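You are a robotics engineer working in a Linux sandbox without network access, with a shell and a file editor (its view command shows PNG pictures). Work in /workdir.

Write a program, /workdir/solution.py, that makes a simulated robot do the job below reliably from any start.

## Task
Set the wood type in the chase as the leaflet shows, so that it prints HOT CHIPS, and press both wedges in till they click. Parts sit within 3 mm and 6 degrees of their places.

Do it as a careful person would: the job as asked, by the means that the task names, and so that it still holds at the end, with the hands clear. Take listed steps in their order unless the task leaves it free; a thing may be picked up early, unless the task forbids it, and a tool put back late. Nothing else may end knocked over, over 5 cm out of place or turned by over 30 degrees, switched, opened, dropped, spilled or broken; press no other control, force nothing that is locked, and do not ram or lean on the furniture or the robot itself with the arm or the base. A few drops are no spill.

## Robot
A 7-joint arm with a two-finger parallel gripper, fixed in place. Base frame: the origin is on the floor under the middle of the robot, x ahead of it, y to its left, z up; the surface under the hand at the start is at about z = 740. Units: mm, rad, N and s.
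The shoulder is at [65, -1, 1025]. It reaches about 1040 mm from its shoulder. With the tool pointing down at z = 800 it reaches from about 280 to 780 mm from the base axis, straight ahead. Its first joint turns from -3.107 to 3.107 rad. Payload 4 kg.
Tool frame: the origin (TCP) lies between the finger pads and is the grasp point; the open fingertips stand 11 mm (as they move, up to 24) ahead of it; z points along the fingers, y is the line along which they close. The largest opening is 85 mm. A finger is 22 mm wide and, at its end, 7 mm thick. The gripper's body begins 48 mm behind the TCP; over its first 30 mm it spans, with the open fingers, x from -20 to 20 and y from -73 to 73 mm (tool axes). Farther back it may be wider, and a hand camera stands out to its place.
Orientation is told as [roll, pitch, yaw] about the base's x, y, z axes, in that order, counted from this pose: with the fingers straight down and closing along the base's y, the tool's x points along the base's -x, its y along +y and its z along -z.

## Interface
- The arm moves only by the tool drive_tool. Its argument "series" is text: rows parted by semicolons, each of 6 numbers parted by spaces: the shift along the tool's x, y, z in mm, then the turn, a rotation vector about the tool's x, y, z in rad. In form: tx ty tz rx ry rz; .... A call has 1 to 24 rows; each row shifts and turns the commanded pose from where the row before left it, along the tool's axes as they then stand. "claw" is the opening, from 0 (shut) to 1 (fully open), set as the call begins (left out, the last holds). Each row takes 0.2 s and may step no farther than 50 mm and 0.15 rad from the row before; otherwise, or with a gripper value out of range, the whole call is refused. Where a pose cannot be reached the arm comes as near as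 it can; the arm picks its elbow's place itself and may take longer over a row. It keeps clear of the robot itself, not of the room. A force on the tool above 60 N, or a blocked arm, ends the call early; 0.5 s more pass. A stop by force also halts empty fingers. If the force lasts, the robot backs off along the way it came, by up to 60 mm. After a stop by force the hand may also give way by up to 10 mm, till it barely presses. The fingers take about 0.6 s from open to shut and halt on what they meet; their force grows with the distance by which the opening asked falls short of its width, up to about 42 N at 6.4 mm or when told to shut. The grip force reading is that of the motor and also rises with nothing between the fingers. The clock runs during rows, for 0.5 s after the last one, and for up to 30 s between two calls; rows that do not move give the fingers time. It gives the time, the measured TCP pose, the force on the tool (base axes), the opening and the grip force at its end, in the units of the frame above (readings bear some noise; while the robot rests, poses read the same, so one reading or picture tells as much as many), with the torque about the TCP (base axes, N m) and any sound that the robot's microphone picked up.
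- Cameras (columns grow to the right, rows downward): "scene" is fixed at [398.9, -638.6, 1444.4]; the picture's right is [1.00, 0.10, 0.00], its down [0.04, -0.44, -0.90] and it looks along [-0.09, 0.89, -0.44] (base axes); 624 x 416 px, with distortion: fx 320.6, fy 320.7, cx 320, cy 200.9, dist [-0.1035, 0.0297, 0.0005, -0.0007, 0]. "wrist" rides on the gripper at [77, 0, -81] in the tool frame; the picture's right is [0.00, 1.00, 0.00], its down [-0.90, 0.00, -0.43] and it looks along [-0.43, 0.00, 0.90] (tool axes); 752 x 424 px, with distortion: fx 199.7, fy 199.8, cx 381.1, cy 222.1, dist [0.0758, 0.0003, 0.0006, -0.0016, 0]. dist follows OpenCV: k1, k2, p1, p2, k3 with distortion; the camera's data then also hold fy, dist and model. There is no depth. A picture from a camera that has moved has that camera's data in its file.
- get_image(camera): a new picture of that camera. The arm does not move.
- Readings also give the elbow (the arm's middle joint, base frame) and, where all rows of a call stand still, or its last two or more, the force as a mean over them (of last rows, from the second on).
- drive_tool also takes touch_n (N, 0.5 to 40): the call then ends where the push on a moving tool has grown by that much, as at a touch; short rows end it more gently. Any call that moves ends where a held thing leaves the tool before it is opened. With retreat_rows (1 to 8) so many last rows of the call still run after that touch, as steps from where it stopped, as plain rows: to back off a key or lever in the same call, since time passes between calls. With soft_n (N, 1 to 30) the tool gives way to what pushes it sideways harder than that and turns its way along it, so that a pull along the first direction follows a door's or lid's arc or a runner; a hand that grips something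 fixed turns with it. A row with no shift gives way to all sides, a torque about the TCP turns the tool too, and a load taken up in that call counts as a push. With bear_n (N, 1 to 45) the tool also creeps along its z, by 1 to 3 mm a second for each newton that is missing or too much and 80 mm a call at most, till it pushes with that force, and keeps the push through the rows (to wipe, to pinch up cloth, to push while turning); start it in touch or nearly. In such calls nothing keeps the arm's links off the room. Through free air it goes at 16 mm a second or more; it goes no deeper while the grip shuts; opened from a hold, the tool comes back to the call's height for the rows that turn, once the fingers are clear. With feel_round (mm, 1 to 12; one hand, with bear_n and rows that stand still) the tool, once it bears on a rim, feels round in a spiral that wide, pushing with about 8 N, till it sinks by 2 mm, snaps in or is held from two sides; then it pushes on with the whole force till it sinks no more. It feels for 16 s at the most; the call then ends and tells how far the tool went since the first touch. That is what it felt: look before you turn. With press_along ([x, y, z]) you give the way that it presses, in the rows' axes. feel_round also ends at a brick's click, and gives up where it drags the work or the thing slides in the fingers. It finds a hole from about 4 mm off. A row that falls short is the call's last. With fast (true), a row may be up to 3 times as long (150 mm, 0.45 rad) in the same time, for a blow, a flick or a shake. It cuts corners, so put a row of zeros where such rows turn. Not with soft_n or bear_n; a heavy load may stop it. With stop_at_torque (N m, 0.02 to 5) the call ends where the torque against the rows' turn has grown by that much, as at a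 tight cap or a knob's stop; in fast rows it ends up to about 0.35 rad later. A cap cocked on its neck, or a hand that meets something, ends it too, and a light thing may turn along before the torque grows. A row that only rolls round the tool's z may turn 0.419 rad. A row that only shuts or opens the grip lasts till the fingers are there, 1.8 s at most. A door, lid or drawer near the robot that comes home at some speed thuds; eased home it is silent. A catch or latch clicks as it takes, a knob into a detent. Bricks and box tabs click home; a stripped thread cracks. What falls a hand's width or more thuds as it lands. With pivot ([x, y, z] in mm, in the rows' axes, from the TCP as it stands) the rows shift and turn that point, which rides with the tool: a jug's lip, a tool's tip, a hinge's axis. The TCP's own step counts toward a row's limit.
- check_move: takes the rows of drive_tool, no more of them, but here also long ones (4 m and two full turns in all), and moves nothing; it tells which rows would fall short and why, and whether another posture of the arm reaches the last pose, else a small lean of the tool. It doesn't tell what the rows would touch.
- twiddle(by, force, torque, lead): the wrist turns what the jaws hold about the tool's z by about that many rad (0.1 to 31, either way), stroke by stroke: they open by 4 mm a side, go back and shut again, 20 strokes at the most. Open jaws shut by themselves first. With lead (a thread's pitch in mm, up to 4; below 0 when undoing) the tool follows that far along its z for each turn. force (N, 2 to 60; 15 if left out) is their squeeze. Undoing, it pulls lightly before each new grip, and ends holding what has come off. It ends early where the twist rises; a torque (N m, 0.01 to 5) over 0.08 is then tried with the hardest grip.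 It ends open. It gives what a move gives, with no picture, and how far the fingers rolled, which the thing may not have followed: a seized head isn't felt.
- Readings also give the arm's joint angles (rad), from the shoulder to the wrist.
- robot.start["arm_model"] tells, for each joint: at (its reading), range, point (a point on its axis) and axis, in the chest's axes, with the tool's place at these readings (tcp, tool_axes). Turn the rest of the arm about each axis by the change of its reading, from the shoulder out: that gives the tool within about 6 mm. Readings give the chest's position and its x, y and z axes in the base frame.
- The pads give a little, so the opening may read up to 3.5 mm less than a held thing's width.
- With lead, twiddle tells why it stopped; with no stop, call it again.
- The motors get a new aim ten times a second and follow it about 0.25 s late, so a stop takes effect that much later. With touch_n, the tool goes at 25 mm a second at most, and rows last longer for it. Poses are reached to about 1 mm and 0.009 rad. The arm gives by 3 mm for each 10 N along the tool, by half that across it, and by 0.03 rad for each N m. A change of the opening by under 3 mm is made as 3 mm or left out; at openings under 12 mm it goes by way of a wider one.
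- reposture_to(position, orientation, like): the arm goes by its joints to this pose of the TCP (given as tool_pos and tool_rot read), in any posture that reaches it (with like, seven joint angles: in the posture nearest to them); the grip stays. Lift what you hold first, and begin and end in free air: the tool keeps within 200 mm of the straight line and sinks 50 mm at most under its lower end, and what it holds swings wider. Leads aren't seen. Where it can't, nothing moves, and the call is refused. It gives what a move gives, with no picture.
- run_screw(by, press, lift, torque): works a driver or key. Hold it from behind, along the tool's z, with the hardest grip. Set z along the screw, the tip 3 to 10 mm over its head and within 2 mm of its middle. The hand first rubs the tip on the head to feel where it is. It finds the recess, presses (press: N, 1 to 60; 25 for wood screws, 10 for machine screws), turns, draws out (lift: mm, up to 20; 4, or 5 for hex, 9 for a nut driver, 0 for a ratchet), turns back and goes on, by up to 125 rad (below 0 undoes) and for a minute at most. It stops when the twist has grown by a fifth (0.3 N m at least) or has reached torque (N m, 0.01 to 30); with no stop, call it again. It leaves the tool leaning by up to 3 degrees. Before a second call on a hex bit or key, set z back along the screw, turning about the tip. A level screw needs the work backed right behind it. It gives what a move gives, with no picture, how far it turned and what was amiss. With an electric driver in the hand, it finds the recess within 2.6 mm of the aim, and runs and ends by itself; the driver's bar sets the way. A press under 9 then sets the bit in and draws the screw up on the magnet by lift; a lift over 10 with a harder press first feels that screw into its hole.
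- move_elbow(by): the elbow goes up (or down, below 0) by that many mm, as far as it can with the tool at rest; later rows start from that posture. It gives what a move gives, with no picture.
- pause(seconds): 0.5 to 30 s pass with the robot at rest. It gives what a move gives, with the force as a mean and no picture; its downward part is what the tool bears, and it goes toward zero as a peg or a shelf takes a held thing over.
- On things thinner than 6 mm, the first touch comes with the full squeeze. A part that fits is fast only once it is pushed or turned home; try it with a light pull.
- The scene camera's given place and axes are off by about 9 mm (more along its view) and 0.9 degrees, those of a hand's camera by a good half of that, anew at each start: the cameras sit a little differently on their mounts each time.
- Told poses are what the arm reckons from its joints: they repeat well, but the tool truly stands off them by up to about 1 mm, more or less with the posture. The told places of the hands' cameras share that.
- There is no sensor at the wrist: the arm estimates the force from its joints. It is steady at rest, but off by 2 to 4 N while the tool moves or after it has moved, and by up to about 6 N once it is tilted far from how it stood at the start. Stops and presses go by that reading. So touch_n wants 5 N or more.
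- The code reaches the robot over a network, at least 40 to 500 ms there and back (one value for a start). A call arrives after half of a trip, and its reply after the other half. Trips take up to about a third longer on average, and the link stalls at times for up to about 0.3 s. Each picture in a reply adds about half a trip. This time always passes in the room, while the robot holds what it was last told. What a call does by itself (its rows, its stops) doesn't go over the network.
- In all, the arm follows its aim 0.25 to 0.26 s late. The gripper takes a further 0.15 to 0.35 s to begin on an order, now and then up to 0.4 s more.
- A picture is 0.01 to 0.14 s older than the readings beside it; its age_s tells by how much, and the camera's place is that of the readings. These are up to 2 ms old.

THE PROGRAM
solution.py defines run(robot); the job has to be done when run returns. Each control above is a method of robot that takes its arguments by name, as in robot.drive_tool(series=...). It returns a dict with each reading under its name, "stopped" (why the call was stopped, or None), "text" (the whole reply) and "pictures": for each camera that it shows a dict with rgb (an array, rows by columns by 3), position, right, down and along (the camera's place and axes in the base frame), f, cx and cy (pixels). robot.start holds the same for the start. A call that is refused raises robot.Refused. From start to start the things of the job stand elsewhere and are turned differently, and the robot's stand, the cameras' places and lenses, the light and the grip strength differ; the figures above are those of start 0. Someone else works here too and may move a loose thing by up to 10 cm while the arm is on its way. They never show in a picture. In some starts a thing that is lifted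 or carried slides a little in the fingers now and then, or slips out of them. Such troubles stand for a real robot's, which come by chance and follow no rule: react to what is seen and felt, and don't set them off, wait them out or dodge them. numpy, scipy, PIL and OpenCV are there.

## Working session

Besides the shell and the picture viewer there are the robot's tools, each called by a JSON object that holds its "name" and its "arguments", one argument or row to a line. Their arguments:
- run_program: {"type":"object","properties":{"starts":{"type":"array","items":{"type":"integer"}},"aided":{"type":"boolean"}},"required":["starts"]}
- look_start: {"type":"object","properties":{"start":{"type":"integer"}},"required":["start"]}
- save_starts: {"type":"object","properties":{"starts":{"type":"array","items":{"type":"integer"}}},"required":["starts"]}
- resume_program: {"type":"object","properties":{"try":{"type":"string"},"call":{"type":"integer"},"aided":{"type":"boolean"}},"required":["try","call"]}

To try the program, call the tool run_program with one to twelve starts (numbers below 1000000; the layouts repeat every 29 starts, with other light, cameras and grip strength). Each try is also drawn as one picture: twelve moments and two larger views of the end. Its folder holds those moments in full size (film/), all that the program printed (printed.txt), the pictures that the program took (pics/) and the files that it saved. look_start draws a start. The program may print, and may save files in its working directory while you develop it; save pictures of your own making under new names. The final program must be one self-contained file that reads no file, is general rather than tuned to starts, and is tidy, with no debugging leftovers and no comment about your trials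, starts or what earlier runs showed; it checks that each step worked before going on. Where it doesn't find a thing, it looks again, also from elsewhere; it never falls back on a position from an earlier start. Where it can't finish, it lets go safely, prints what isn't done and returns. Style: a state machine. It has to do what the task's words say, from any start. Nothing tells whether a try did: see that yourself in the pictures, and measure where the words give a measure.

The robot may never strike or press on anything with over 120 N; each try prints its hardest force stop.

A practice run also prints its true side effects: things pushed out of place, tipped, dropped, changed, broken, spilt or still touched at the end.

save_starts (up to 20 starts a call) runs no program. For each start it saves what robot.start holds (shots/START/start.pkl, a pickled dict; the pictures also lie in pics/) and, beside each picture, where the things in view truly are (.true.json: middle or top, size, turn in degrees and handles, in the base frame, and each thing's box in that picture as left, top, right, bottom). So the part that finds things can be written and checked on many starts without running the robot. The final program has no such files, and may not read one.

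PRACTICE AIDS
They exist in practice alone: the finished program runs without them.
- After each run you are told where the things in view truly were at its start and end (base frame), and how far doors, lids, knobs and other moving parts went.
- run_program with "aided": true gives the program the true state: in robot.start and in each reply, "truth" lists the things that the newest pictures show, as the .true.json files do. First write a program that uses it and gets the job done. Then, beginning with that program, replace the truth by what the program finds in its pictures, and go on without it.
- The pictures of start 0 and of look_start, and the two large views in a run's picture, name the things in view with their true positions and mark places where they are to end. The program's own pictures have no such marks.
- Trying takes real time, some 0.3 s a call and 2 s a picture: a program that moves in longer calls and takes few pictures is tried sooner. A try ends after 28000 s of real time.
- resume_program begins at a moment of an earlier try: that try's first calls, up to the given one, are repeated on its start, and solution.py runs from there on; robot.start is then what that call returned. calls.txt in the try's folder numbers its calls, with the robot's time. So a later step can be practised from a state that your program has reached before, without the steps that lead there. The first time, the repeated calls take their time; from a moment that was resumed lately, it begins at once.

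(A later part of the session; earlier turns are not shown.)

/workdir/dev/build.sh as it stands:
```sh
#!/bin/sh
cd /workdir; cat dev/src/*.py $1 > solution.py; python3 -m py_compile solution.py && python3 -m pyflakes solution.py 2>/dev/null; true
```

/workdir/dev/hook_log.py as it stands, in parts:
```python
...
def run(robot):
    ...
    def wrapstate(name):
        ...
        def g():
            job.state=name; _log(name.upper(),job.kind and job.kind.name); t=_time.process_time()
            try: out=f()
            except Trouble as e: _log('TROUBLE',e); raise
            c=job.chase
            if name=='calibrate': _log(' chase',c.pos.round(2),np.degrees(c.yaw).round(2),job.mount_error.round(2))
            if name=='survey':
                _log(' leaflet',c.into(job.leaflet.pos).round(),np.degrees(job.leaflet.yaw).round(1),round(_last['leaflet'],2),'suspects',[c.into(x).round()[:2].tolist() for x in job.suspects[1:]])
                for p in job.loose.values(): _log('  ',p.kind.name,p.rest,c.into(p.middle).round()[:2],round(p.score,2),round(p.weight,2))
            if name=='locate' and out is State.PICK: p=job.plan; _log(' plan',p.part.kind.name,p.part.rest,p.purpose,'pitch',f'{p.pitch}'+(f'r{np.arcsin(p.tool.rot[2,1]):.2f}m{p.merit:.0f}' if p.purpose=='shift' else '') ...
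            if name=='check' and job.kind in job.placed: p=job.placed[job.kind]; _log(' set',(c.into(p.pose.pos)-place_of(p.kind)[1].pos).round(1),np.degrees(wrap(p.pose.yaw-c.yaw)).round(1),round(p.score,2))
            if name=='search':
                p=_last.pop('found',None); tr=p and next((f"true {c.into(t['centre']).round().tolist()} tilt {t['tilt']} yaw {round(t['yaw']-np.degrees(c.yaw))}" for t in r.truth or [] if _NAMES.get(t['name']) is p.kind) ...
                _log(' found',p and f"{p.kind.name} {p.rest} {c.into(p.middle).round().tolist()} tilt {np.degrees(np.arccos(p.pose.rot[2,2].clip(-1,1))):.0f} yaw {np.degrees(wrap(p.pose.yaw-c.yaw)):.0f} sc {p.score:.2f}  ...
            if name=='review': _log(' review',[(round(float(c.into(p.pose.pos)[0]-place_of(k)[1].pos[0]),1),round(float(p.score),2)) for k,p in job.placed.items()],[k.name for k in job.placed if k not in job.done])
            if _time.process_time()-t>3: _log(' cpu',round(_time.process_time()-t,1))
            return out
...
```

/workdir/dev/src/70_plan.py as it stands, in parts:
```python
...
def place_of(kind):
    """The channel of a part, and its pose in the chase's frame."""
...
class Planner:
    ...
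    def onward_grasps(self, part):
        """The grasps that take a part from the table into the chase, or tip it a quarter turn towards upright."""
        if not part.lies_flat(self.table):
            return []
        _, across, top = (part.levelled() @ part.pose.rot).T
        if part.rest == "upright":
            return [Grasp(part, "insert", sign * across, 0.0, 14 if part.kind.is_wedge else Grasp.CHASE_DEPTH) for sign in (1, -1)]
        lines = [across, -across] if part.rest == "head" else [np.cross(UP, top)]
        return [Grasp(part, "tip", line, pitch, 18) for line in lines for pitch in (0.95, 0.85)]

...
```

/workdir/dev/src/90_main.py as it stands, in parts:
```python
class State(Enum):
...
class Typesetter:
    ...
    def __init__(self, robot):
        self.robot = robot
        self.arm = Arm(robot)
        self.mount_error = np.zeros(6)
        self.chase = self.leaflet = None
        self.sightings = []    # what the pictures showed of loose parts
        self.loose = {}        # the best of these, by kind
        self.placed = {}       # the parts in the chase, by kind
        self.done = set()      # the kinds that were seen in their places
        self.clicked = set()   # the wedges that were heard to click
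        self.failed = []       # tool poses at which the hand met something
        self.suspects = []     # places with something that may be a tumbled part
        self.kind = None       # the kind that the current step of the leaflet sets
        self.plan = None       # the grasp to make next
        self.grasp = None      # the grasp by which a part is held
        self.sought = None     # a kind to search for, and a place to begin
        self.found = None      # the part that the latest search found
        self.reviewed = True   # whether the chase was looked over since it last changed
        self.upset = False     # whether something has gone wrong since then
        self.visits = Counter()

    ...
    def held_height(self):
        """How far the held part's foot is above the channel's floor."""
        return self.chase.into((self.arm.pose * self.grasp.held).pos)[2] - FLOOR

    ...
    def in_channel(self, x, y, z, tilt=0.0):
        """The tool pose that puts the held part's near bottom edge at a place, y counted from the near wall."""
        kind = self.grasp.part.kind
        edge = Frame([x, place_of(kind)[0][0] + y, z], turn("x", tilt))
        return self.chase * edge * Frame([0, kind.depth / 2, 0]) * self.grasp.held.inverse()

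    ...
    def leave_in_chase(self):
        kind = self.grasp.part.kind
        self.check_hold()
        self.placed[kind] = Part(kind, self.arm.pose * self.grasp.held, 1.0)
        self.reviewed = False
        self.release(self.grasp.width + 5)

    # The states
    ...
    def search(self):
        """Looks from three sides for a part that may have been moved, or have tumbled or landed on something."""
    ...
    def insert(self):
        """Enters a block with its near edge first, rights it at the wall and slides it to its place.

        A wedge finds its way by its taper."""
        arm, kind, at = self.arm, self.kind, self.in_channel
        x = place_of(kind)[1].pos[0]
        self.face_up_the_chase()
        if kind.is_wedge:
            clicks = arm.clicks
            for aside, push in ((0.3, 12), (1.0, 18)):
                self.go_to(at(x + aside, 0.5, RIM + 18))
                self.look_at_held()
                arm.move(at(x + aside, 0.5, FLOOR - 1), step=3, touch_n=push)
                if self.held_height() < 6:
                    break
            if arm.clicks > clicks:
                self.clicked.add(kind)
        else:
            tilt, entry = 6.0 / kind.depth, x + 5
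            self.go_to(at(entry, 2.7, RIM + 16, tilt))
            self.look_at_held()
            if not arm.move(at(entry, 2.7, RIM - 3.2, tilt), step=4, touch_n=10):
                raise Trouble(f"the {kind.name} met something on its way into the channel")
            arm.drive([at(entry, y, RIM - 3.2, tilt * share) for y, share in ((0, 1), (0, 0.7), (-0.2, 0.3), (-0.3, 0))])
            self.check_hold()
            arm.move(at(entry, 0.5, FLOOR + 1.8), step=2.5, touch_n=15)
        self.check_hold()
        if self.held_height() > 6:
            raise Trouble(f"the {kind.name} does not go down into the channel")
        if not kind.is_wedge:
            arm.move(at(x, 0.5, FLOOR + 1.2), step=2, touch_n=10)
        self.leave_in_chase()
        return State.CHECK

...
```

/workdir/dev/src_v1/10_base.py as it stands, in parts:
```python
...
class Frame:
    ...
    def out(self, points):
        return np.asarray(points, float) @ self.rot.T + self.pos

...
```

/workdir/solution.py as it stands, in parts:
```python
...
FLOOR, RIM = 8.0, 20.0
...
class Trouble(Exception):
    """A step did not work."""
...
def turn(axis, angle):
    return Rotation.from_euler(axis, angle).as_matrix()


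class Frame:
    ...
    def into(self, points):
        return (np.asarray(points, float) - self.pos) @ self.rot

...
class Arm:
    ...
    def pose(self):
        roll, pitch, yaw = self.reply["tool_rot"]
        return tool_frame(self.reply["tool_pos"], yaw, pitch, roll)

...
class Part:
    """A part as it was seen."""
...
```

```bash
cd /workdir; cat > dev/t32.py <<'E'
import glob,re,sys,numpy as np
for d in sorted(glob.glob('runs/01[45]*')):
    L=open(d+'/log.txt').read().split('\n'); out=[]; last=None; st=None
    for i,l in enumerate(L):
        if l[:1].isalpha(): st=l.split()[0]
        m=re.search(r'rows(\d+) (\S*) at(\[.*?\]) miss(\[.*?\]) rpy(\[.*?\]) F(\[.*?\])',l)
        if m and st=='INSERT':
            at,miss,rpy,F=[eval(m[k]) for k in(3,4,5,6)]
            if m[2].startswith('cl') and at[2]<60:
                c=30.1 if at[1]>0 else -22.1
                out.append(f"{at[1]-c:+.1f}{'a' if abs(rpy[2])<90 else 'b'}({last[1]:+.0f})")
            last=F
    print(d[5:],' '.join(out))
E
python3 dev/t32.py; grep -c "does not go down" runs/0{07,08,09,10,11,12,13,14,15}*/log.txt | grep -v ":0"
```

```text
014_start0 -0.3a(+1) +0.1a(+1) +0.1a(+2) -0.6b(+3) +0.7b(-1) +0.1b(+2) +0.0b(+1) +0.1b(+2) -0.4a(+1) -0.3a(+3) +0.3b(+0)
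014_start13 -0.3a(+2) -0.4b(-1) +0.2b(+1) -0.1b(-0) +0.2b(-0) +0.1a(+2) +0.0a(-0) +0.1a(+0) +0.1b(+1) +0.1b(+2) -0.4b(+1)
014_start17 -1.5a(-2) +0.6a(-1) +0.4a(-1) +0.2a(-1)
014_start18 -0.7b(-5) +0.8a(-5) +0.6a(-5) -0.1a(-3) -0.8b(-7) +0.9b(-5) -0.7b(-5) +0.6b(-4) +0.1b(-4) +0.4a(-4) -1.5b(-5)
014_start19 -0.1a(+1) +0.2a(+0) +0.0a(+1) +0.5a(-1) +0.4b(-2) +0.0b(+0) +0.1a(+0) +0.3a(-0) +0.1a(-0) +0.2a(-0) -1.0b(+0)
014_start20 -0.7b(+1) +0.0a(-1) +0.1a(-1) -0.5a(-2) -0.7b(-5) +0.5b(-1) +0.5a(-2) +0.3a(-3) -0.1b(+0) +0.6a(-3) -0.4b(-1)
015_start17 +0.9a(-1) +0.0a(-2) -0.7b(-2) -0.1b(-0) -1.4b(-3) -1.4b(+0) +0.1b(+1) +0.3b(-0) +0.3b(-2) +0.4b(+1) -2.2b(-2)
015_start21 +0.0a(+2) -0.3a(+3) -0.2a(+2) -0.2b(+2) +0.3b(-0) +0.3b(+2) +0.1a(+2) -0.2a(+2) -0.1a(+3) -0.1b(+2) -0.7b(+1)
015_start22 +0.1b(-0) +0.4b(-3) +0.1b(+0) -0.1b(+2) -0.2b(-0) +0.4b(+3) -0.4a(+1) +0.9a(-0) +0.5a(-0) +0.0b(+2) -1.0b(-1)
015_start23 +0.0a(-4) +0.0a(-2) -0.2a(-2) +1.0a(-3) -1.0b(-3) +0.1b(-3) -0.8b(-4) -0.8b(-4) +0.1b(-2) +0.5b(-2) -2.0b(-3)
015_start24 +0.3a(-4) -0.2a(-5) +0.7a(-4) +0.6a(-4) -0.6b(-3) +0.8b(-4) -0.1a(-2) -0.2a(-1) +1.1a(-1) +0.3a(-1) -1.8b(-4)
015_start26 +0.2a(-0) +0.1a(-3) -0.1b(-4) +0.4b(-4) -0.7b(-5) +0.2b(-4) +0.7a(-2) -0.5a(-3) +0.3a(-4) -0.3a(-3) -1.5b(-3)
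runs/010_start10/log.txt:1
runs/015_start17/log.txt:2grep: runs/007*/log.txt: No such file or directory
```

```bash
cd /workdir; for r in 015_start23 015_start24; do awk '/^INSERT large C/,/^CHECK/' runs/$r/log.txt | tail -6 | cut -c1-150;  awk '/^INSERT long wedge/,/^CHOOSE/' runs/$r/log.txt | cut -c1-170; awk '/^PRESS long wedge/,/^CHOOSE/' runs/$r/log.txt | cut -c1-170; done
```

```text
  222 t357 rows4  at[55.5,-23.3,51.4] miss[0.0,1.4,-3.4] rpy[-0.1,-0.4,179.8] F[-1.1,-2.0,1.2] w46.1 j[0.8,-1.1]  T[0.0,-0.3,0.3]/0  
  223 t359 rows3 to15 at[54.6,-23.1,45.3] miss[-0.8,-0.1,-6.8] rpy[-0.1,-0.5,179.8] F[-0.8,-1.6,0.7] w46.1 j[0.8,-1.1]  T[0.2,0.1,-0.6]/0  
  224 t360 rows3 to10 at[51.0,-23.3,44.5] miss[-4.5,-1.1,-0.6] rpy[0.1,-0.3,179.7] F[0.7,-2.4,0.1] w46.1 j[0.8,-1.1]  T[0.2,-0.3,0.2]/0  
  225 t362 rows1 cl0.6 at[49.9,-21.6,44.7] miss[-0.6,0.6,0.2] rpy[0.1,-0.4,179.7] F[-1.6,1.2,-1.0] w51.1 j[0.8,-1.1]  T[0.6,-1.3,-1.0]/0  
  226 t363 rows3  at[50.3,-22.0,87.0] miss[-0.2,0.2,42.5] rpy[0.0,-0.3,179.7] F[-0.8,-0.4,1.3] w51.1 j[0.9,-1.2]  T[50.0,-22.9,19.8]/0  
CHECK large C
INSERT long wedge
  251 t414 rows3  at[0.3,-138.5,91.8] miss[-0.2,-0.2,49.7] rpy[-0.2,-0.2,-175.0] F[-3.0,-1.2,0.6] w46.1 j[0.7,-1.1]  T[-1.0,-0.4,0.1]/0  
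  252 t416 rows6  at[76.7,-21.7,92.0] miss[76.3,116.7,-0.1] rpy[-0.5,-0.1,-179.7] F[-0.3,1.6,0.5] w46.1 j[0.9,-1.1]  T[-1.0,-0.1,-0.1]/0  
  253 t417 rows1  at[76.3,-23.1,79.7] miss[0.5,-1.1,-12.4] rpy[-0.3,-0.1,179.9] F[-1.1,0.8,0.7] w46.1 j[0.8,-1.1]  T[-0.6,0.1,0.2]/0  
 slide -0.6 1.5
  255 t420 rows11 to12 at[75.3,-23.0,51.2] miss[-0.4,-0.6,-28.8] rpy[-0.1,-0.1,179.9] F[-1.8,-2.7,5.9] w46.1 j[0.8,-1.1]  T[-0.5,0.0,-0.3]/0  
  256 t422 rows1 cl0.6 at[75.3,-24.1,51.0] miss[-0.9,-1.9,1.9] rpy[0.1,-0.2,179.8] F[-1.8,-3.1,0.2] w50.8 j[0.8,-1.1]  T[0.3,0.5,-0.1]/0  
  257 t423 rows3  at[75.8,-21.7,91.5] miss[-0.4,0.5,42.4] rpy[-0.2,-0.1,179.8] F[-1.3,-0.1,-0.9] w51.1 j[0.9,-1.1]  T[74.7,-23.6,25.8]/0  
CHECK long wedge
 set [-1.2 -0.3 -0. ] -0.2 1.0
CHOOSE long wedge
PRESS long wedge
  259 t424 rows1 cl0 at[74.6,-22.4,94.6] miss[-1.5,-0.3,3.4] rpy[-0.1,-0.2,179.8] F[-0.1,1.0,-0.6] w0.0 j[0.9,-1.1]  T[74.7,-23.6,25.8]/0  
  260 t426 rows5 to10 at[74.6,-22.4,71.9] miss[-0.4,-0.2,-22.8] rpy[0.0,-0.2,179.8] F[-1.8,-0.5,1.1] w0.0 j[0.8,-1.1]  T[74.7,-23.6,25.8]/0  
  261 t429 rows10 to35 at[74.2,-21.9,65.9] miss[-0.8,0.2,-5.8] rpy[-0.2,-0.2,179.8] F[-1.4,-8.6,26.3] w0.0 j[0.8,-1.1]  T[74.7,-23.6,24.8]/0  {'heard': 'snap'}
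  262 t430 rows5  at[74.8,-22.0,96.8] miss[-0.2,0.1,44.1] rpy[-0.1,-0.2,179.9] F[-0.4,1.0,-0.6] w0.0 j[0.9,-1.1]  T[74.7,-23.6,24.8]/0  
CHOOSE long wedge
  229 t419 rows4  at[52.9,-23.3,52.6] miss[0.4,1.5,-2.9] rpy[0.2,-0.2,-0.3] F[0.8,-0.1,-1.6] w46.0 j[0.7,1.2]  T[-2.1,-0.8,0.3]/0  
  230 t420 rows3 to15 at[53.0,-22.7,46.3] miss[0.5,0.3,-6.5] rpy[0.1,-0.2,-0.3] F[-1.4,-1.8,0.3] w46.0 j[0.7,1.2]  T[-2.2,0.0,0.6]/0  
  231 t422 rows3 to10 at[47.5,-22.8,46.2] miss[-5.1,-0.7,0.4] rpy[0.1,-0.3,-0.3] F[-0.0,-0.7,-0.7] w46.0 j[0.7,1.2]  T[-2.4,0.2,0.7]/0  
  232 t424 rows1 cl0.6 at[47.6,-21.8,45.4] miss[0.1,0.3,0.2] rpy[0.1,-0.2,-0.3] F[-1.0,0.1,-0.7] w50.8 j[0.7,1.2]  T[-2.5,-0.8,-0.5]/0  
  233 t425 rows3  at[47.5,-22.6,88.0] miss[0.0,-0.4,42.8] rpy[0.2,-0.2,-0.3] F[-1.3,0.0,-1.1] w50.8 j[0.8,1.2]  T[47.7,-22.6,20.3]/0  
CHECK large C
INSERT long wedge
  279 t514 rows2  at[0.7,-139.1,91.9] miss[-0.3,0.1,49.8] rpy[0.1,0.0,-159.9] F[1.4,-1.4,-1.7] w46.0 j[0.6,-1.6]  T[-0.8,-0.2,0.0]/0  
  280 t516 rows6  at[75.2,-21.4,90.5] miss[74.2,117.8,-1.2] rpy[0.0,0.0,179.9] F[-0.9,0.6,-1.1] w46.0 j[0.8,-1.7]  T[-1.7,-0.5,0.4]/0  
  281 t517 rows1  at[74.6,-22.5,79.0] miss[-0.4,-0.6,-12.4] rpy[0.0,0.0,180.0] F[0.2,-0.8,-3.0] w46.0 j[0.8,-1.7]  T[-0.4,-0.1,0.9]/0  
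 slide -0.7 1.4
  283 t521 rows11 to12 at[74.8,-22.6,51.0] miss[-0.0,-0.4,-28.5] rpy[0.1,-0.1,180.0] F[-0.8,-3.6,5.1] w46.0 j[0.7,-1.7]  T[-0.6,-0.7,-0.1]/0  
  284 t523 rows1 cl0.6 at[74.9,-23.9,50.5] miss[-0.7,-1.9,1.9] rpy[0.2,0.0,180.0] F[-1.3,-4.3,-2.6] w50.5 j[0.7,-1.7]  T[-0.8,0.7,0.4]/0  
  285 t524 rows3  at[76.0,-22.0,90.4] miss[0.4,0.1,41.8] rpy[0.0,0.0,180.0] F[1.2,-0.6,-2.1] w50.8 j[0.8,-1.7]  T[73.8,-23.3,26.3]/0  
CHECK long wedge
 set [-1.1 -0.1  0. ] 0.0 1.0
CHOOSE long wedge
PRESS long wedge
  287 t527 rows1 cl0 at[74.8,-21.9,94.5] miss[-0.8,0.2,3.9] rpy[0.1,0.0,180.0] F[-0.0,-0.8,-2.1] w0.0 j[0.8,-1.7]  T[73.8,-23.3,26.3]/0  
  288 t529 rows5 to10 at[74.8,-21.9,71.6] miss[-0.1,0.2,-23.1] rpy[0.1,0.0,180.0] F[0.4,0.6,-0.9] w0.0 j[0.8,-1.7]  T[73.8,-23.3,26.3]/0  
  289 t532 rows10 to35 at[74.8,-21.0,66.4] miss[-0.2,1.1,-5.3] rpy[-0.2,-0.1,180.0] F[0.6,-5.7,25.3] w0.0 j[0.8,-1.7]  T[73.8,-23.3,25.3]/0  {'heard': 'snap'}
  290 t534 rows5  at[75.1,-21.3,96.7] miss[0.1,0.8,44.0] rpy[0.0,0.0,180.0] F[0.1,-0.5,-1.5] w0.0 j[0.8,-1.7]  T[73.8,-23.3,25.3]/0  
CHOOSE long wedge
```

```bash
cd /workdir; cat > dev/t33.py <<'E'
import glob,re,sys,numpy as np
R=[]
for d in sorted(glob.glob('runs/01[0-9]*')):
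    L=open(d+'/log.txt').read().split('\n'); held=[]; put=[]; hx=[]; st=None
    for i,l in enumerate(L):
        if l[:1].isalpha(): st=l.split()[0]
        m=re.search(r'rows(\d+) (\S*) at(\[.*?\]) miss(\[.*?\]) rpy(\[.*?\]) F(\[.*?\]).*T(\[.*?\])',l)
        if m and st=='INSERT':
            at,miss,rpy,F,T=[eval(m[k]) for k in(3,4,5,6,7)]
            if T[2]>15 and T[2]<28 and abs(T[1]-at[1])<4: put.append(T[1]-(30.1 if at[1]>0 else -22.1))
            elif abs(T[2])<4 and abs(T[1])<3 and m[2].startswith('to') and abs(rpy[0])>5: held.append(T[1])
    if len(put)>5: R.append((np.mean(put),np.mean(held))); print(d[5:],np.round([np.mean(put),np.std(put),np.mean(held),np.std(held),np.mean(put)-np.mean(held)],2).tolist(),end='; ')
R=np.array(R); print('\n',R.mean(0),(R[:,0]-R[:,1]).mean(),(R[:,0]-R[:,1]).std())
E
python3 dev/t33.py
```

```text
010_start10 [-0.96, 0.4, -0.14, 0.25, -0.82]; 010_start12 [0.47, 0.27, 0.1, 0.22, 0.37]; 010_start14 [-0.11, 0.4, 0.1, 0.27, -0.21]; 010_start25 [0.51, 0.3, -0.29, 0.26, 0.8]; 011_start1 [0.08, 0.33, -0.92, 0.35, 1.0]; 011_start4 [-0.97, 0.31, -0.02, 0.35, -0.95]; 012_start2 [0.07, 0.31, 0.03, 0.3, 0.04]; 012_start5 [0.63, 0.29, 0.58, 0.19, 0.05]; 012_start8 [0.52, 0.29, 0.02, 0.31, 0.5]; 013_start15 [0.36, 0.33, -0.03, 0.36, 0.4]; 013_start16 [-1.69, 0.25, -0.76, 0.46, -0.94]; 013_start9 [0.61, 0.4, 0.08, 0.22, 0.53]; 014_start0 [0.2, 0.24, -0.4, 0.35, 0.6]; 014_start13 [0.89, 0.24, -0.18, 0.24, 1.07]; 014_start18 [-0.85, 0.27, 0.09, 0.32, -0.94]; 014_start19 [0.14, 0.32, -0.12, 0.35, 0.26]; 014_start20 [0.15, 0.39, 0.47, 0.27, -0.32]; 015_start17 [-1.16, 0.36, 0.36, 0.32, -1.52]; 015_start21 [1.01, 0.12, 0.28, 0.22, 0.73]; 015_start22 [1.26, 0.38, 0.87, 0.23, 0.4]; 015_start23 [-1.16, 0.32, -0.09, 0.23, -1.07]; 015_start24 [-0.83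, 0.36, -0.39, 0.33, -0.44]; 015_start26 [-0.69, 0.34, 0.1, 0.29, -0.79]; 
 [-0.06653491 -0.01178744] -0.054747474747474774 0.7354219926920182
```

```bash
cd /workdir; cat > dev/t34.py <<'E'
import glob,re,sys,numpy as np
R=[]
for d in sorted(glob.glob('runs/01[0-9]*')):
    L=open(d+'/log.txt').read().split('\n'); held=[]; put=[]; S=[]; st=None; prev=[]
    for i,l in enumerate(L):
        if l[:1].isalpha(): st=l.split()[0]; prev=[]
        m=re.search(r'rows(\d+) (\S*) at(\[.*?\]) miss(\[.*?\]) rpy(\[.*?\]) F(\[.*?\]).*T(\[.*?\])',l)
        if m and st=='INSERT':
            at,miss,rpy,F,T=[eval(m[k]) for k in(3,4,5,6,7)]; c=30.1 if at[1]>0 else -22.1
            if T[2]>15 and T[2]<28 and abs(T[1]-at[1])<4: put.append(T[1]-c)
            elif abs(T[2])<4 and abs(T[1])<3 and m[2].startswith('to') and abs(rpy[0])>5: held.append(T[1])
            if m[2].startswith('cl') and at[2]<48 and len(prev)>3: S.append([prev[-3][0],prev[-2][0],prev[-1][0],prev[-3][1]-prev[-4][1],prev[-1][1]-prev[-4][1],prev[-2][2]])
            prev.append((at[1]-c,F[1],F[2]))
    if len(put)>5: R.append((np.mean(put)-np.mean(held),*np.mean(S,0),*np.std(S,0)[[2,4]]))
np.set_printoptions(precision=1,suppress=True,linewidth=150); print(np.array(sorted(R)))
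E
python3 dev/t34.py
```

```text
[[-1.5 -1.3 -1.1 -1.2 -1.7 -2.4  0.2  0.2  1.7]
 [-1.1 -1.  -0.9 -0.9 -1.6 -3.1  0.9  0.2  1.2]
 [-0.9 -0.9 -0.7 -0.6 -0.3 -3.4  0.   0.2  1.8]
 [-0.9 -1.1 -0.7 -0.7 -1.3 -3.8  3.8  0.1  1.1]
 [-0.9 -1.1 -0.9 -1.  -1.3 -3.   2.4  0.2  1.1]
 [-0.8 -1.  -0.9 -0.8 -1.3 -3.6  0.4  0.1  0.7]
 [-0.8 -0.8 -0.6 -0.7  0.6 -2.3  0.8  0.2  1.2]
 [-0.4 -0.9 -0.5 -0.5 -0.4 -3.  -0.7  0.1  1.7]
 [-0.3 -0.9 -0.4 -0.3 -0.3 -1.5  1.7  0.2  1.3]
 [-0.2 -0.6 -0.3 -0.   1.3 -0.3 -0.3  0.3  1.4]
 [ 0.  -0.8 -0.2 -0.2  0.7 -1.   0.8  0.3  1.6]
 [ 0.  -0.3  0.1  0.1  1.3 -0.  -0.1  0.5  0.9]
 [ 0.3 -0.1  0.2  0.2  2.5  0.5  0.3  0.2  0.6]
 [ 0.4  0.   0.2  0.2  2.1  0.3  0.9  0.2  1.7]
 [ 0.4  0.1  0.3  0.3  2.5  0.5  0.2  0.1  0.8]
 [ 0.4  0.2  0.4  0.3  1.8  0.5  2.7  0.3  1.4]
 [ 0.5  0.2  0.5  0.5  2.5  0.4  0.4  0.2  0.8]
 [ 0.5 -0.1 -0.   0.2  0.9 -0.5  0.7  0.3  1. ]
 [ 0.6  0.4  0.6  0.5  1.9  1.9  2.2  0.2  1.4]
 [ 0.7  0.5  0.6  0.7  2.3  2.3  1.9  0.2  0.6]
 [ 0.8  0.4  0.6  0.5  2.4  1.4  1.3  0.1  0.9]
 [ 1.   0.5  0.7  0.6  2.8  1.9  0.8  0.2  0.7]
 [ 1.1  0.4  0.7  0.6  2.3  1.7  2.4  0.2  1.8]]
```

```bash
cd /workdir/dev; python3 - <<'E'
p='src/90_main.py'; s=open(p).read()
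s=s.replace('''        self.chase = self.leaflet = None
''','''        self.chase = self.leaflet = None
        self.drift = 0.0       # how far across the channels are felt from where they are seen
''')
s=s.replace('''place_of(kind)[0][0] + y, z], turn("x", tilt))''','''place_of(kind)[0][0] + self.drift + y, z], turn("x", tilt))''')
s=s.replace('''        self.placed[kind] = Part(kind, self.arm.pose * self.grasp.held, 1.0)
        self.reviewed = False
''','''        self.placed[kind] = Part(kind, self.arm.pose * self.grasp.held, 1.0)
        self.drift = np.clip(self.chase.into(self.placed[kind].pose.pos)[1] - place_of(kind)[1].pos[1], -2, 2)
        self.reviewed = False
''')
s=s.replace('''            for aside, push in ((0.3, 12), (1.0, 18)):''','''            for aside, push in ((0.3, 14), (1.0, 22)):''')
s=s.replace('''at(x + aside, 0.5, FLOOR - 1), step=3''','''at(x + aside, 0.5, FLOOR), step=3''')
s=s.replace('''        if self.held_height() > 6:
            raise Trouble(f"the {kind.name} does not go down''','''        if self.held_height() > 6:
            # The next tries go to either side of this one.
            self.drift += (-1, -1, 2)[self.visits[State.INSERT, kind] % 3]
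            raise Trouble(f"the {kind.name} does not go down''')
open(p,'w').write(s)
p='src/70_plan.py'; s=open(p).read()
s=s.replace("0.0, 14 if part.kind.is_wedge else","0.0, 11.5 if part.kind.is_wedge else")
open(p,'w').write(s)
p='hook_log.py'; s=open(p).read()
s=s.replace("round(p.score,2))\n            if name=='search'","round(p.score,2),'drift',round(job.drift,1))\n            if name=='search'")
open(p,'w').write(s)
E
grep -c drift hook_log.py; cd ..; dev/build.sh dev/hook_log.py; grep -n "drift" solution.py | cut -c1-150
```

```text
1
1073:        self.drift = 0.0       # how far across the channels are felt from where they are seen
1244:        edge = Frame([x, place_of(kind)[0][0] + self.drift + y, z], turn("x", tilt))
1257:        self.drift = np.clip(self.chase.into(self.placed[kind].pose.pos)[1] - place_of(kind)[1].pos[1], -2, 2)
1462:            self.drift += (-1, -1, 2)[self.visits[State.INSERT, kind] % 3]
1608:            if name=='check' and job.kind in job.placed: p=job.placed[job.kind]; _log(' set',(c.into(p.pose.pos)-place_of(p.kind)[1].pos).round(1
```

{"name": "run_program", "arguments": {
  "starts": [27,28,3,6,11,17],
  "aided": true
}}

```text
start 27: the program ran to its end; ended at 523 s after 313 calls; force stops 0; side effects: none; picture: runs/016_start27/film.png
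truly, at the start (base frame, mm): chip picture block middle [441.0, 199.0, 752.0], turned -66.0 degrees; small letter t block middle [550.0, 100.0, 752.0], turned 14.0 degrees; small letter o block middle [319.0, 676.0, 752.0], turned -2.0 degrees; small letter h block middle [420.0, 313.0, 752.0], turned -51.0 degrees; large letter s block middle [559.0, 258.0, 752.0], turned -33.0 degrees; large letter p block middle [390.0, 639.0, 752.0], turned 84.0 degrees; large letter i block middle [574.0, 199.0, 752.0], turned 139.0 degrees; large letter h block middle [301.0, 532.0, 752.0], turned 71.0 degrees; large letter c block middle [607.0, 330.0, 752.0], turned 157.0 degrees; short wedge middle [457.0, 614.0, 748.0], turned 39.0 degrees; long wedge middle [239.0, 454.0, 748.0], turned -50.0 degrees; proof card middle [815.0, 398.0, 741.0], turned -52.0 degrees
truly, at the end (base frame, mm): chip picture block middle [455.0, 509.0, 760.0], turned -45.0 degrees; small letter t block middle [488.0, 475.0, 760.0], turned -44.0 degrees; small letter o block middle [506.0, 457.0, 760.0], turned 135.0 degrees; small letter h block middle [526.0, 438.0, 760.0], turned -45.0 degrees; large letter s block middle [404.0, 486.0, 760.0], turned -45.0 degrees; large letter p block middle [425.0, 465.0, 760.0], turned -46.0 degrees; large letter i block middle [443.0, 447.0, 760.0], turned 135.0 degrees; large letter h block middle [463.0, 427.0, 760.0], turned 135.0 degrees; large letter c block middle [487.0, 403.0, 760.0], turned -45.0 degrees; short wedge middle [541.0, 422.0, 765.0], turned -45.0 degrees; long wedge middle [504.0, 385.0, 765.0], turned -45.0 degrees; title type leaflet middle [598.0, 696.0, 873.0], turned -52.0 degrees; proof card middle [815.0, 398.0, 741.0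], turned -52.0 degrees; tube lid middle [117.0, 668.0, 748.0], turned -45.0 degrees; tube lid middle [179.0, 730.0, 748.0], turned -45.0 degrees
PICK: the small H is not in the grip as it should be
The type is set and both wedges have clicked.

start 28: the program ran to its end; ended at 508 s after 304 calls; force stops 0; side effects: none; picture: runs/016_start28/film.png
truly, at the start (base frame, mm): chip picture block middle [133.0, 478.0, 752.0], turned 161.0 degrees; small letter t block middle [531.0, 276.0, 752.0], turned 154.0 degrees; small letter o block middle [162.0, 612.0, 752.0], turned 143.0 degrees; small letter h block middle [144.0, 719.0, 752.0], turned 132.0 degrees; large letter s block middle [440.0, 280.0, 752.0], turned 10.0 degrees; large letter p block middle [42.0, 599.0, 752.0], turned -66.0 degrees; large letter i block middle [489.0, 209.0, 752.0], turned 152.0 degrees; large letter h block middle [316.0, 411.0, 752.0], turned 50.0 degrees; large letter c block middle [495.0, 372.0, 752.0], turned -80.0 degrees; short wedge middle [205.0, 760.0, 748.0], turned -66.0 degrees; long wedge middle [607.0, 396.0, 748.0], turned 154.0 degrees; title type leaflet middle [518.0, 693.0, 873.0], turned -54.0 degrees
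truly, at the end (base frame, mm): chip picture block middle [349.0, 544.0, 760.0], turned -45.0 degrees; small letter t block middle [382.0, 510.0, 760.0], turned -45.0 degrees; small letter o block middle [400.0, 493.0, 760.0], turned 135.0 degrees; small letter h block middle [419.0, 473.0, 760.0], turned 135.0 degrees; large letter s block middle [298.0, 521.0, 760.0], turned -45.0 degrees; large letter p block middle [319.0, 500.0, 760.0], turned -45.0 degrees; large letter i block middle [336.0, 482.0, 760.0], turned 135.0 degrees; large letter h block middle [355.0, 463.0, 760.0], turned 135.0 degrees; large letter c block middle [380.0, 438.0, 760.0], turned -45.0 degrees; short wedge middle [435.0, 457.0, 765.0], turned -44.0 degrees; long wedge middle [398.0, 420.0, 765.0], turned -45.0 degrees; title type leaflet middle [518.0, 693.0, 873.0], turned -54.0 degrees; proof card middle [708.0, 433.0, 741.0], turned -52.0 degrees; tube lid middle [10.0, 704.0, 748.0], turned -45.0 degrees; tube lid middle [73.0, 766.0, 748.0], turned -45.0 degrees
The type is set and both wedges have clicked.

start 3: the program ran to its end; ended at 863 s after 435 calls; force stops 0; side effects: none; picture: runs/016_start3/film.png
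truly, at the start (base frame, mm): chip picture block middle [305.0, 280.0, 752.0], turned 83.0 degrees; small letter t block middle [560.0, 192.0, 752.0], turned 65.0 degrees; small letter o block middle [214.0, 677.0, 752.0], turned 165.0 degrees; small letter h block middle [149.0, 569.0, 752.0], turned 145.0 degrees; large letter s block middle [542.0, 457.0, 752.0], turned 20.0 degrees; large letter p block middle [132.0, 469.0, 752.0], turned 148.0 degrees; large letter i block middle [430.0, 197.0, 752.0], turned 12.0 degrees; large letter h block middle [294.0, 618.0, 752.0], turned 15.0 degrees; large letter c block middle [524.0, 261.0, 752.0], turned 176.0 degrees; short wedge middle [247.0, 333.0, 748.0], turned -65.0 degrees; long wedge middle [390.0, 312.0, 748.0], turned -142.0 degrees
truly, at the end (base frame, mm): chip picture block middle [420.0, 473.0, 760.0], turned -45.0 degrees; small letter t block middle [453.0, 440.0, 760.0], turned -45.0 degrees; small letter o block middle [470.0, 422.0, 760.0], turned 135.0 degrees; small letter h block middle [490.0, 402.0, 760.0], turned -44.0 degrees; large letter s block middle [368.0, 451.0, 760.0], turned 135.0 degrees; large letter p block middle [390.0, 430.0, 760.0], turned -45.0 degrees; large letter i block middle [407.0, 412.0, 760.0], turned -44.0 degrees; large letter h block middle [426.0, 393.0, 760.0], turned -44.0 degrees; large letter c block middle [452.0, 367.0, 760.0], turned -45.0 degrees; short wedge middle [506.0, 387.0, 765.0], turned -44.0 degrees; long wedge middle [469.0, 350.0, 765.0], turned -45.0 degrees; title type leaflet middle [590.0, 625.0, 873.0], turned -40.0 degrees; proof card middle [779.0, 362.0, 741.0], turned -52.0 degrees; tube lid middle [81.0, 633.0, 748.0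], turned -45.0 degrees; tube lid middle [143.0, 695.0, 748.0], turned -45.0 degrees
INSERT: the small H is not in the grip as it should be
INSERT: the arm was stopped on its way (stopped in row 10: the held thing left the tool; the commanded pose is now the measured one)
SET_DOWN: the arm was stopped on its way (stopped in row 9: the held thing left the tool; the commanded pose is now the measured one)
INSERT: the arm was stopped on its way (stopped in row 9: the held thing left the tool; the commanded pose is now the measured one)
SET_DOWN: the long wedge has slipped out
The type is set and both wedges have clicked.

start 6: the program ran to its end; ended at 487 s after 302 calls; force stops 0; side effects: none; picture: runs/016_start6/film.png
truly, at the start (base frame, mm): chip picture block middle [249.0, 326.0, 752.0], turned 168.0 degrees; small letter t block middle [368.0, 241.0, 752.0], turned 86.0 degrees; small letter o block middle [127.0, 613.0, 752.0], turned -120.0 degrees; small letter h block middle [209.0, 414.0, 752.0], turned 173.0 degrees; large letter s block middle [398.0, 170.0, 752.0], turned 82.0 degrees; large letter p block middle [149.0, 376.0, 752.0], turned -26.0 degrees; large letter i block middle [292.0, 266.0, 752.0], turned -19.0 degrees; large letter h block middle [185.0, 527.0, 752.0], turned -113.0 degrees; large letter c block middle [317.0, 157.0, 752.0], turned -38.0 degrees; short wedge middle [94.0, 555.0, 748.0], turned -148.0 degrees; long wedge middle [420.0, 520.0, 748.0], turned -166.0 degrees; title type leaflet middle [503.0, 645.0, 873.0], turned -47.0 degrees; tube lid middle [11.0, 633.0, 748.0], turned -45.0 degrees; tube lid middle [-52.0, 571.0, 748.0], turned -45.0 degrees
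truly, at the end (base frame, mm): chip picture block middle [348.0, 473.0, 760.0], turned -45.0 degrees; small letter t block middle [383.0, 439.0, 760.0], turned -45.0 degrees; small letter o block middle [401.0, 421.0, 760.0], turned -45.0 degrees; small letter h block middle [419.0, 402.0, 760.0], turned 135.0 degrees; large letter s block middle [298.0, 451.0, 760.0], turned 135.0 degrees; large letter p block middle [319.0, 429.0, 760.0], turned -45.0 degrees; large letter i block middle [336.0, 412.0, 760.0], turned -45.0 degrees; large letter h block middle [356.0, 393.0, 760.0], turned -45.0 degrees; large letter c block middle [381.0, 367.0, 760.0], turned -45.0 degrees; short wedge middle [435.0, 386.0, 765.0], turned -45.0 degrees; long wedge middle [398.0, 350.0, 765.0], turned -45.0 degrees; title type leaflet middle [503.0, 645.0, 873.0], turned -47.0 degrees; proof card middle [709.0, 362.0, 741.0], turned -52.0 degrees; tube lid middle [11.0, 633.0, 748.0], turned -45.0 degrees; tube lid middle [73.0, 695.0, 748.0], turned -45.0 degrees
The type is set and both wedges have clicked.

start 11: the program ran to its end; ended at 475 s after 291 calls; force stops 0; side effects: none; picture: runs/016_start11/film.png
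truly, at the start (base frame, mm): chip picture block middle [447.0, 264.0, 752.0], turned -137.0 degrees; small letter t block middle [350.0, 283.0, 752.0], turned -124.0 degrees; small letter o block middle [297.0, 411.0, 752.0], turned 61.0 degrees; small letter h block middle [279.0, 636.0, 752.0], turned -163.0 degrees; large letter s block middle [552.0, 324.0, 752.0], turned 63.0 degrees; large letter p block middle [198.0, 382.0, 752.0], turned -33.0 degrees; large letter i block middle [285.0, 333.0, 752.0], turned 75.0 degrees; large letter h block middle [179.0, 499.0, 752.0], turned 56.0 degrees; large letter c block middle [609.0, 357.0, 752.0], turned -53.0 degrees; short wedge middle [161.0, 749.0, 748.0], turned -91.0 degrees; long wedge middle [560.0, 427.0, 748.0], turned -147.0 degrees; title type leaflet middle [477.0, 725.0, 873.0], turned -48.0 degrees; proof card middle [709.0, 433.0, 741.0], turned -52.0 degrees
truly, at the end (base frame, mm): chip picture block middle [349.0, 544.0, 760.0], turned -45.0 degrees; small letter t block middle [382.0, 511.0, 760.0], turned -45.0 degrees; small letter o block middle [400.0, 493.0, 760.0], turned 135.0 degrees; small letter h block middle [419.0, 474.0, 760.0], turned 135.0 degrees; large letter s block middle [298.0, 521.0, 760.0], turned 135.0 degrees; large letter p block middle [319.0, 499.0, 760.0], turned -45.0 degrees; large letter i block middle [337.0, 482.0, 760.0], turned 135.0 degrees; large letter h block middle [356.0, 463.0, 760.0], turned 135.0 degrees; large letter c block middle [381.0, 438.0, 760.0], turned -45.0 degrees; short wedge middle [435.0, 457.0, 765.0], turned -45.0 degrees; long wedge middle [398.0, 420.0, 765.0], turned -45.0 degrees; title type leaflet middle [477.0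, 725.0, 873.0], turned -48.0 degrees; proof card middle [709.0, 433.0, 741.0], turned -52.0 degrees; tube lid middle [11.0, 704.0, 748.0], turned -45.0 degrees; tube lid middle [73.0, 766.0, 748.0], turned -45.0 degrees
The type is set and both wedges have clicked.

start 17: the program ran to its end; ended at 576 s after 312 calls; force stops 0; side effects: none; picture: runs/016_start17/film.png
truly, at the start (base frame, mm): chip picture block middle [299.0, 353.0, 752.0], turned -50.0 degrees; small letter t block middle [300.0, 426.0, 752.0], turned 3.0 degrees; small letter o block middle [338.0, 633.0, 752.0], turned 54.0 degrees; small letter h block middle [256.0, 459.0, 752.0], turned -90.0 degrees; large letter s block middle [403.0, 268.0, 752.0], turned -50.0 degrees; large letter p block middle [251.0, 560.0, 752.0], turned -24.0 degrees; large letter i block middle [507.0, 212.0, 752.0], turned 165.0 degrees; large letter h block middle [116.0, 528.0, 752.0], turned 9.0 degrees; large letter c block middle [646.0, 260.0, 752.0], turned -128.0 degrees; short wedge middle [366.0, 767.0, 748.0], turned 176.0 degrees; long wedge middle [163.0, 405.0, 748.0], turned 142.0 degrees
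truly, at the end (base frame, mm): chip picture block middle [420.0, 473.0, 760.0], turned -45.0 degrees; small letter t block middle [453.0, 440.0, 760.0], turned -45.0 degrees; small letter o block middle [471.0, 421.0, 760.0], turned 135.0 degrees; small letter h block middle [490.0, 403.0, 760.0], turned -45.0 degrees; large letter s block middle [368.0, 451.0, 760.0], turned -45.0 degrees; large letter p block middle [390.0, 430.0, 760.0], turned -45.0 degrees; large letter i block middle [408.0, 411.0, 760.0], turned 135.0 degrees; large letter h block middle [427.0, 392.0, 760.0], turned -45.0 degrees; large letter c block middle [452.0, 367.0, 760.0], turned -45.0 degrees; short wedge middle [506.0, 387.0, 765.0], turned -45.0 degrees; long wedge middle [469.0, 350.0, 765.0], turned -45.0 degrees; title type leaflet middle [599.0, 621.0, 873.0], turned -41.0 degrees; proof card middle [779.0, 362.0, 741.0], turned -52.0 degrees; tube lid middle [81.0, 633.0, 748.0], turned -45.0 degrees; tube lid middle [143.0, 695.0, 748.0], turned -45.0 degrees
The type is set and both wedges have clicked.
```

```bash
cd /workdir; python3 dev/b2.py 016; for d in runs/016*; do echo $d $(grep -o "drift.*" $d/log.txt | cut -d' ' -f2); done; grep -n -B5 -A1 "TROUBLE the small H\|TROUBLE the long" runs/016_start3/log.txt runs/016_start27/log.txt | cut -d- -f2- | cut -c1-190
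```

```text
== 016_start11 {'SURVEY': 1, 'PICK': 15, 'SEARCH': 0, 'ADJUST': 0, 'RECOVER': 0} low 0.87 end -0.4 -0.9 -0.7 -0.9 -0.8 0.5 -0.1 0.1 -0.2 -0.1 -0.7
== 016_start17 {'SURVEY': 1, 'PICK': 17, 'SEARCH': 1, 'ADJUST': 2, 'RECOVER': 0} low 0.85 end -0.3 -0.5 0.1 -0.3 -0.8 -0.2 -0.8 0.4 0.1 0.4 -0.8
== 016_start27 {'SURVEY': 1, 'PICK': 18, 'SEARCH': 0, 'ADJUST': 2, 'RECOVER': 1} low 0.86 end -0.3 0.2 0.0 0.4 -0.3 -0.3 -0.5 -0.8 0.5 0.5 -0.4
    the small H is not in the grip as it should be
== 016_start28 {'SURVEY': 1, 'PICK': 16, 'SEARCH': 0, 'ADJUST': 0, 'RECOVER': 0} low 0.85 end -0.2 -0.4 -0.5 -0.2 -0.5 -0.4 -0.8 -0.9 -1.1 -0.6 -0.7
== 016_start3 {'SURVEY': 1, 'PICK': 23, 'SEARCH': 7, 'ADJUST': 1, 'RECOVER': 5} low 0.85 end -0.3 -0.7 -0.8 0.3 -0.4 -0.1 -0.7 -0.9 -0.8 0.6 -0.4
    the small H is not in the grip as it should be
    (row 10: the held thing left the tool)
    (row 9: the held thing left the tool)
    the long wedge has slipped out
== 016_start6 {'SURVEY': 1, 'PICK': 17, 'SEARCH': 0, 'ADJUST': 2, 'RECOVER': 0} low 0.86 end -0.6 -0.1 0.3 0.1 -0.5 -0.4 -1.1 -1.4 -1.4 0.4 -0.6
runs/016_start11 0.8 1.0 1.3 1.0 0.8 1.4 1.3 1.5 1.5 1.2 1.2
runs/016_start17 -1.3 -1.6 -1.8 -2.0 -1.6 -1.2 -1.2 -1.2 -1.2 -1.5 -1.2 -1.4 -1.1
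runs/016_start27 0.2 0.1 0.3 0.3 -0.0 0.1 0.6 0.5 0.4 0.3 0.5 0.5 0.2
runs/016_start28 -0.7 -0.9 -1.2 -1.9 -1.7 -1.5 -1.7 -1.6 -1.2 -1.1 -1.0
runs/016_start3 -1.1 -1.0 -1.4 -0.9 -1.1 -1.2 -1.2 -1.0 -1.3 -1.3 -1.2 -1.6
runs/016_start6 -1.3 -1.8 -1.5 -1.7 -2.0 -1.6 -1.6 -1.7 -1.3 -1.3 -1.3 -1.6 -1.9
129-INSERT small H
130-  110 t182 rows3  at[-306.8,-93.4,87.3] miss[-0.0,0.3,49.9] rpy[-0.1,0.0,10.2] F[-2.3,-1.3,1.9] w30.0 j[1.2,0.7]  T[-0.1,0.2,-1.6]/1  
131-  111 t185 rows12  at[57.3,23.7,89.4] miss[364.1,117.3,1.8] rpy[11.3,-0.1,-0.3] F[-0.8,-0.6,2.3] w24.8 j[0.9,1.0]  T[-0.3,0.7,-6.2]/10  
132-  112 t187 rows1  at[57.7,23.4,76.1] miss[0.6,0.1,-13.7] rpy[11.3,-0.1,-0.3] F[0.2,-0.5,0.6] w24.8 j[0.8,1.0]  T[-0.7,1.0,-6.9]/10  
133- slide 0.0 -0.0
runs/016_start3/log.txt:134:TROUBLE the small H is not in the grip as it should be
135-RECOVER small H
-
498-  386 t757 rows24  at[15.4,-99.5,104.9] miss[1.5,38.1,29.9] rpy[-0.1,0.3,-120.8] F[-0.4,-1.3,2.3] w46.0 j[0.8,-0.8]  T[-0.3,-0.9,-2.6]/36  
499-  387 t760 rows13  at[17.0,-138.3,81.7] miss[1.6,-38.3,-23.3] rpy[0.2,-35.4,-175.7] F[-0.5,0.4,0.4] w46.0 j[0.9,-0.9]  T[-2.5,0.1,-1.6]/0  
500-  388 t761 rows1  at[16.5,-138.5,71.6] miss[-0.4,0.1,-10.1] rpy[0.1,-35.4,-175.7] F[-0.9,-1.2,0.9] w46.0 j[0.9,-0.9]  T[-2.7,-0.5,-1.5]/0  
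501-  389 t763 rows7 to8 at[16.8,-138.2,38.1] miss[-0.1,0.5,-33.6] rpy[0.2,-35.5,-175.7] F[-0.1,-0.0,1.8] w34.8 j[0.8,-0.9]  T[-28.4,-2.2,-17.0]/89 stopped in row 7: the held thing left the 
502-  390 t764 rows1 se1 at[16.8,-138.2,38.1] miss[0.0,0.0,0.0] rpy[0.2,-35.4,-175.7] F[-0.1,0.1,1.8] w0.0 j[0.8,-0.9]  T[-28.4,-2.2,-17.0]/90  
runs/016_start3/log.txt:503:TROUBLE the long wedge has slipped out
504-RECOVER long wedge
-
125-  107 t181 rows3 cl0.46 at[66.1,-132.9,66.8] miss[-0.7,0.1,-12.7] rpy[-0.1,-0.2,-6.6] F[-1.1,0.7,0.9] w38.8 j[0.8,1.3]  T[13.4,-147.1,11.2]/0  
126-  108 t183 rows6 to10 at[66.0,-132.2,38.0] miss[0.0,0.4,-29.3] rpy[0.0,-0.2,-6.6] F[-0.7,0.6,-0.9] w38.8 j[0.7,1.3]  T[-21.9,-155.6,11.2]/0  
127-  109 t184 rows1 cl0 at[66.2,-132.4,38.0] miss[0.2,0.2,0.6] rpy[0.0,-0.2,-6.6] F[-0.7,0.4,-0.8] w0.0 j[0.7,1.3]  T[-21.9,-155.6,11.2]/0  
128-  110 t186 rows1 cl0.46 at[66.1,-132.3,38.0] miss[0.1,0.3,0.6] rpy[0.0,-0.2,-6.6] F[-0.7,0.4,-0.8] w38.8 j[0.7,1.3]  T[-87.8,-23.4,-0.2]/0  
129-  111 t187 rows3  at[66.0,-132.6,79.9] miss[-0.0,-0.0,42.5] rpy[0.0,-0.2,-6.6] F[-0.6,-0.4,-0.5] w38.8 j[0.8,1.3]  T[-21.9,-155.6,11.2]/0  
runs/016_start27/log.txt:130:TROUBLE the small H is not in the grip as it should be
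131-RECOVER small H
```

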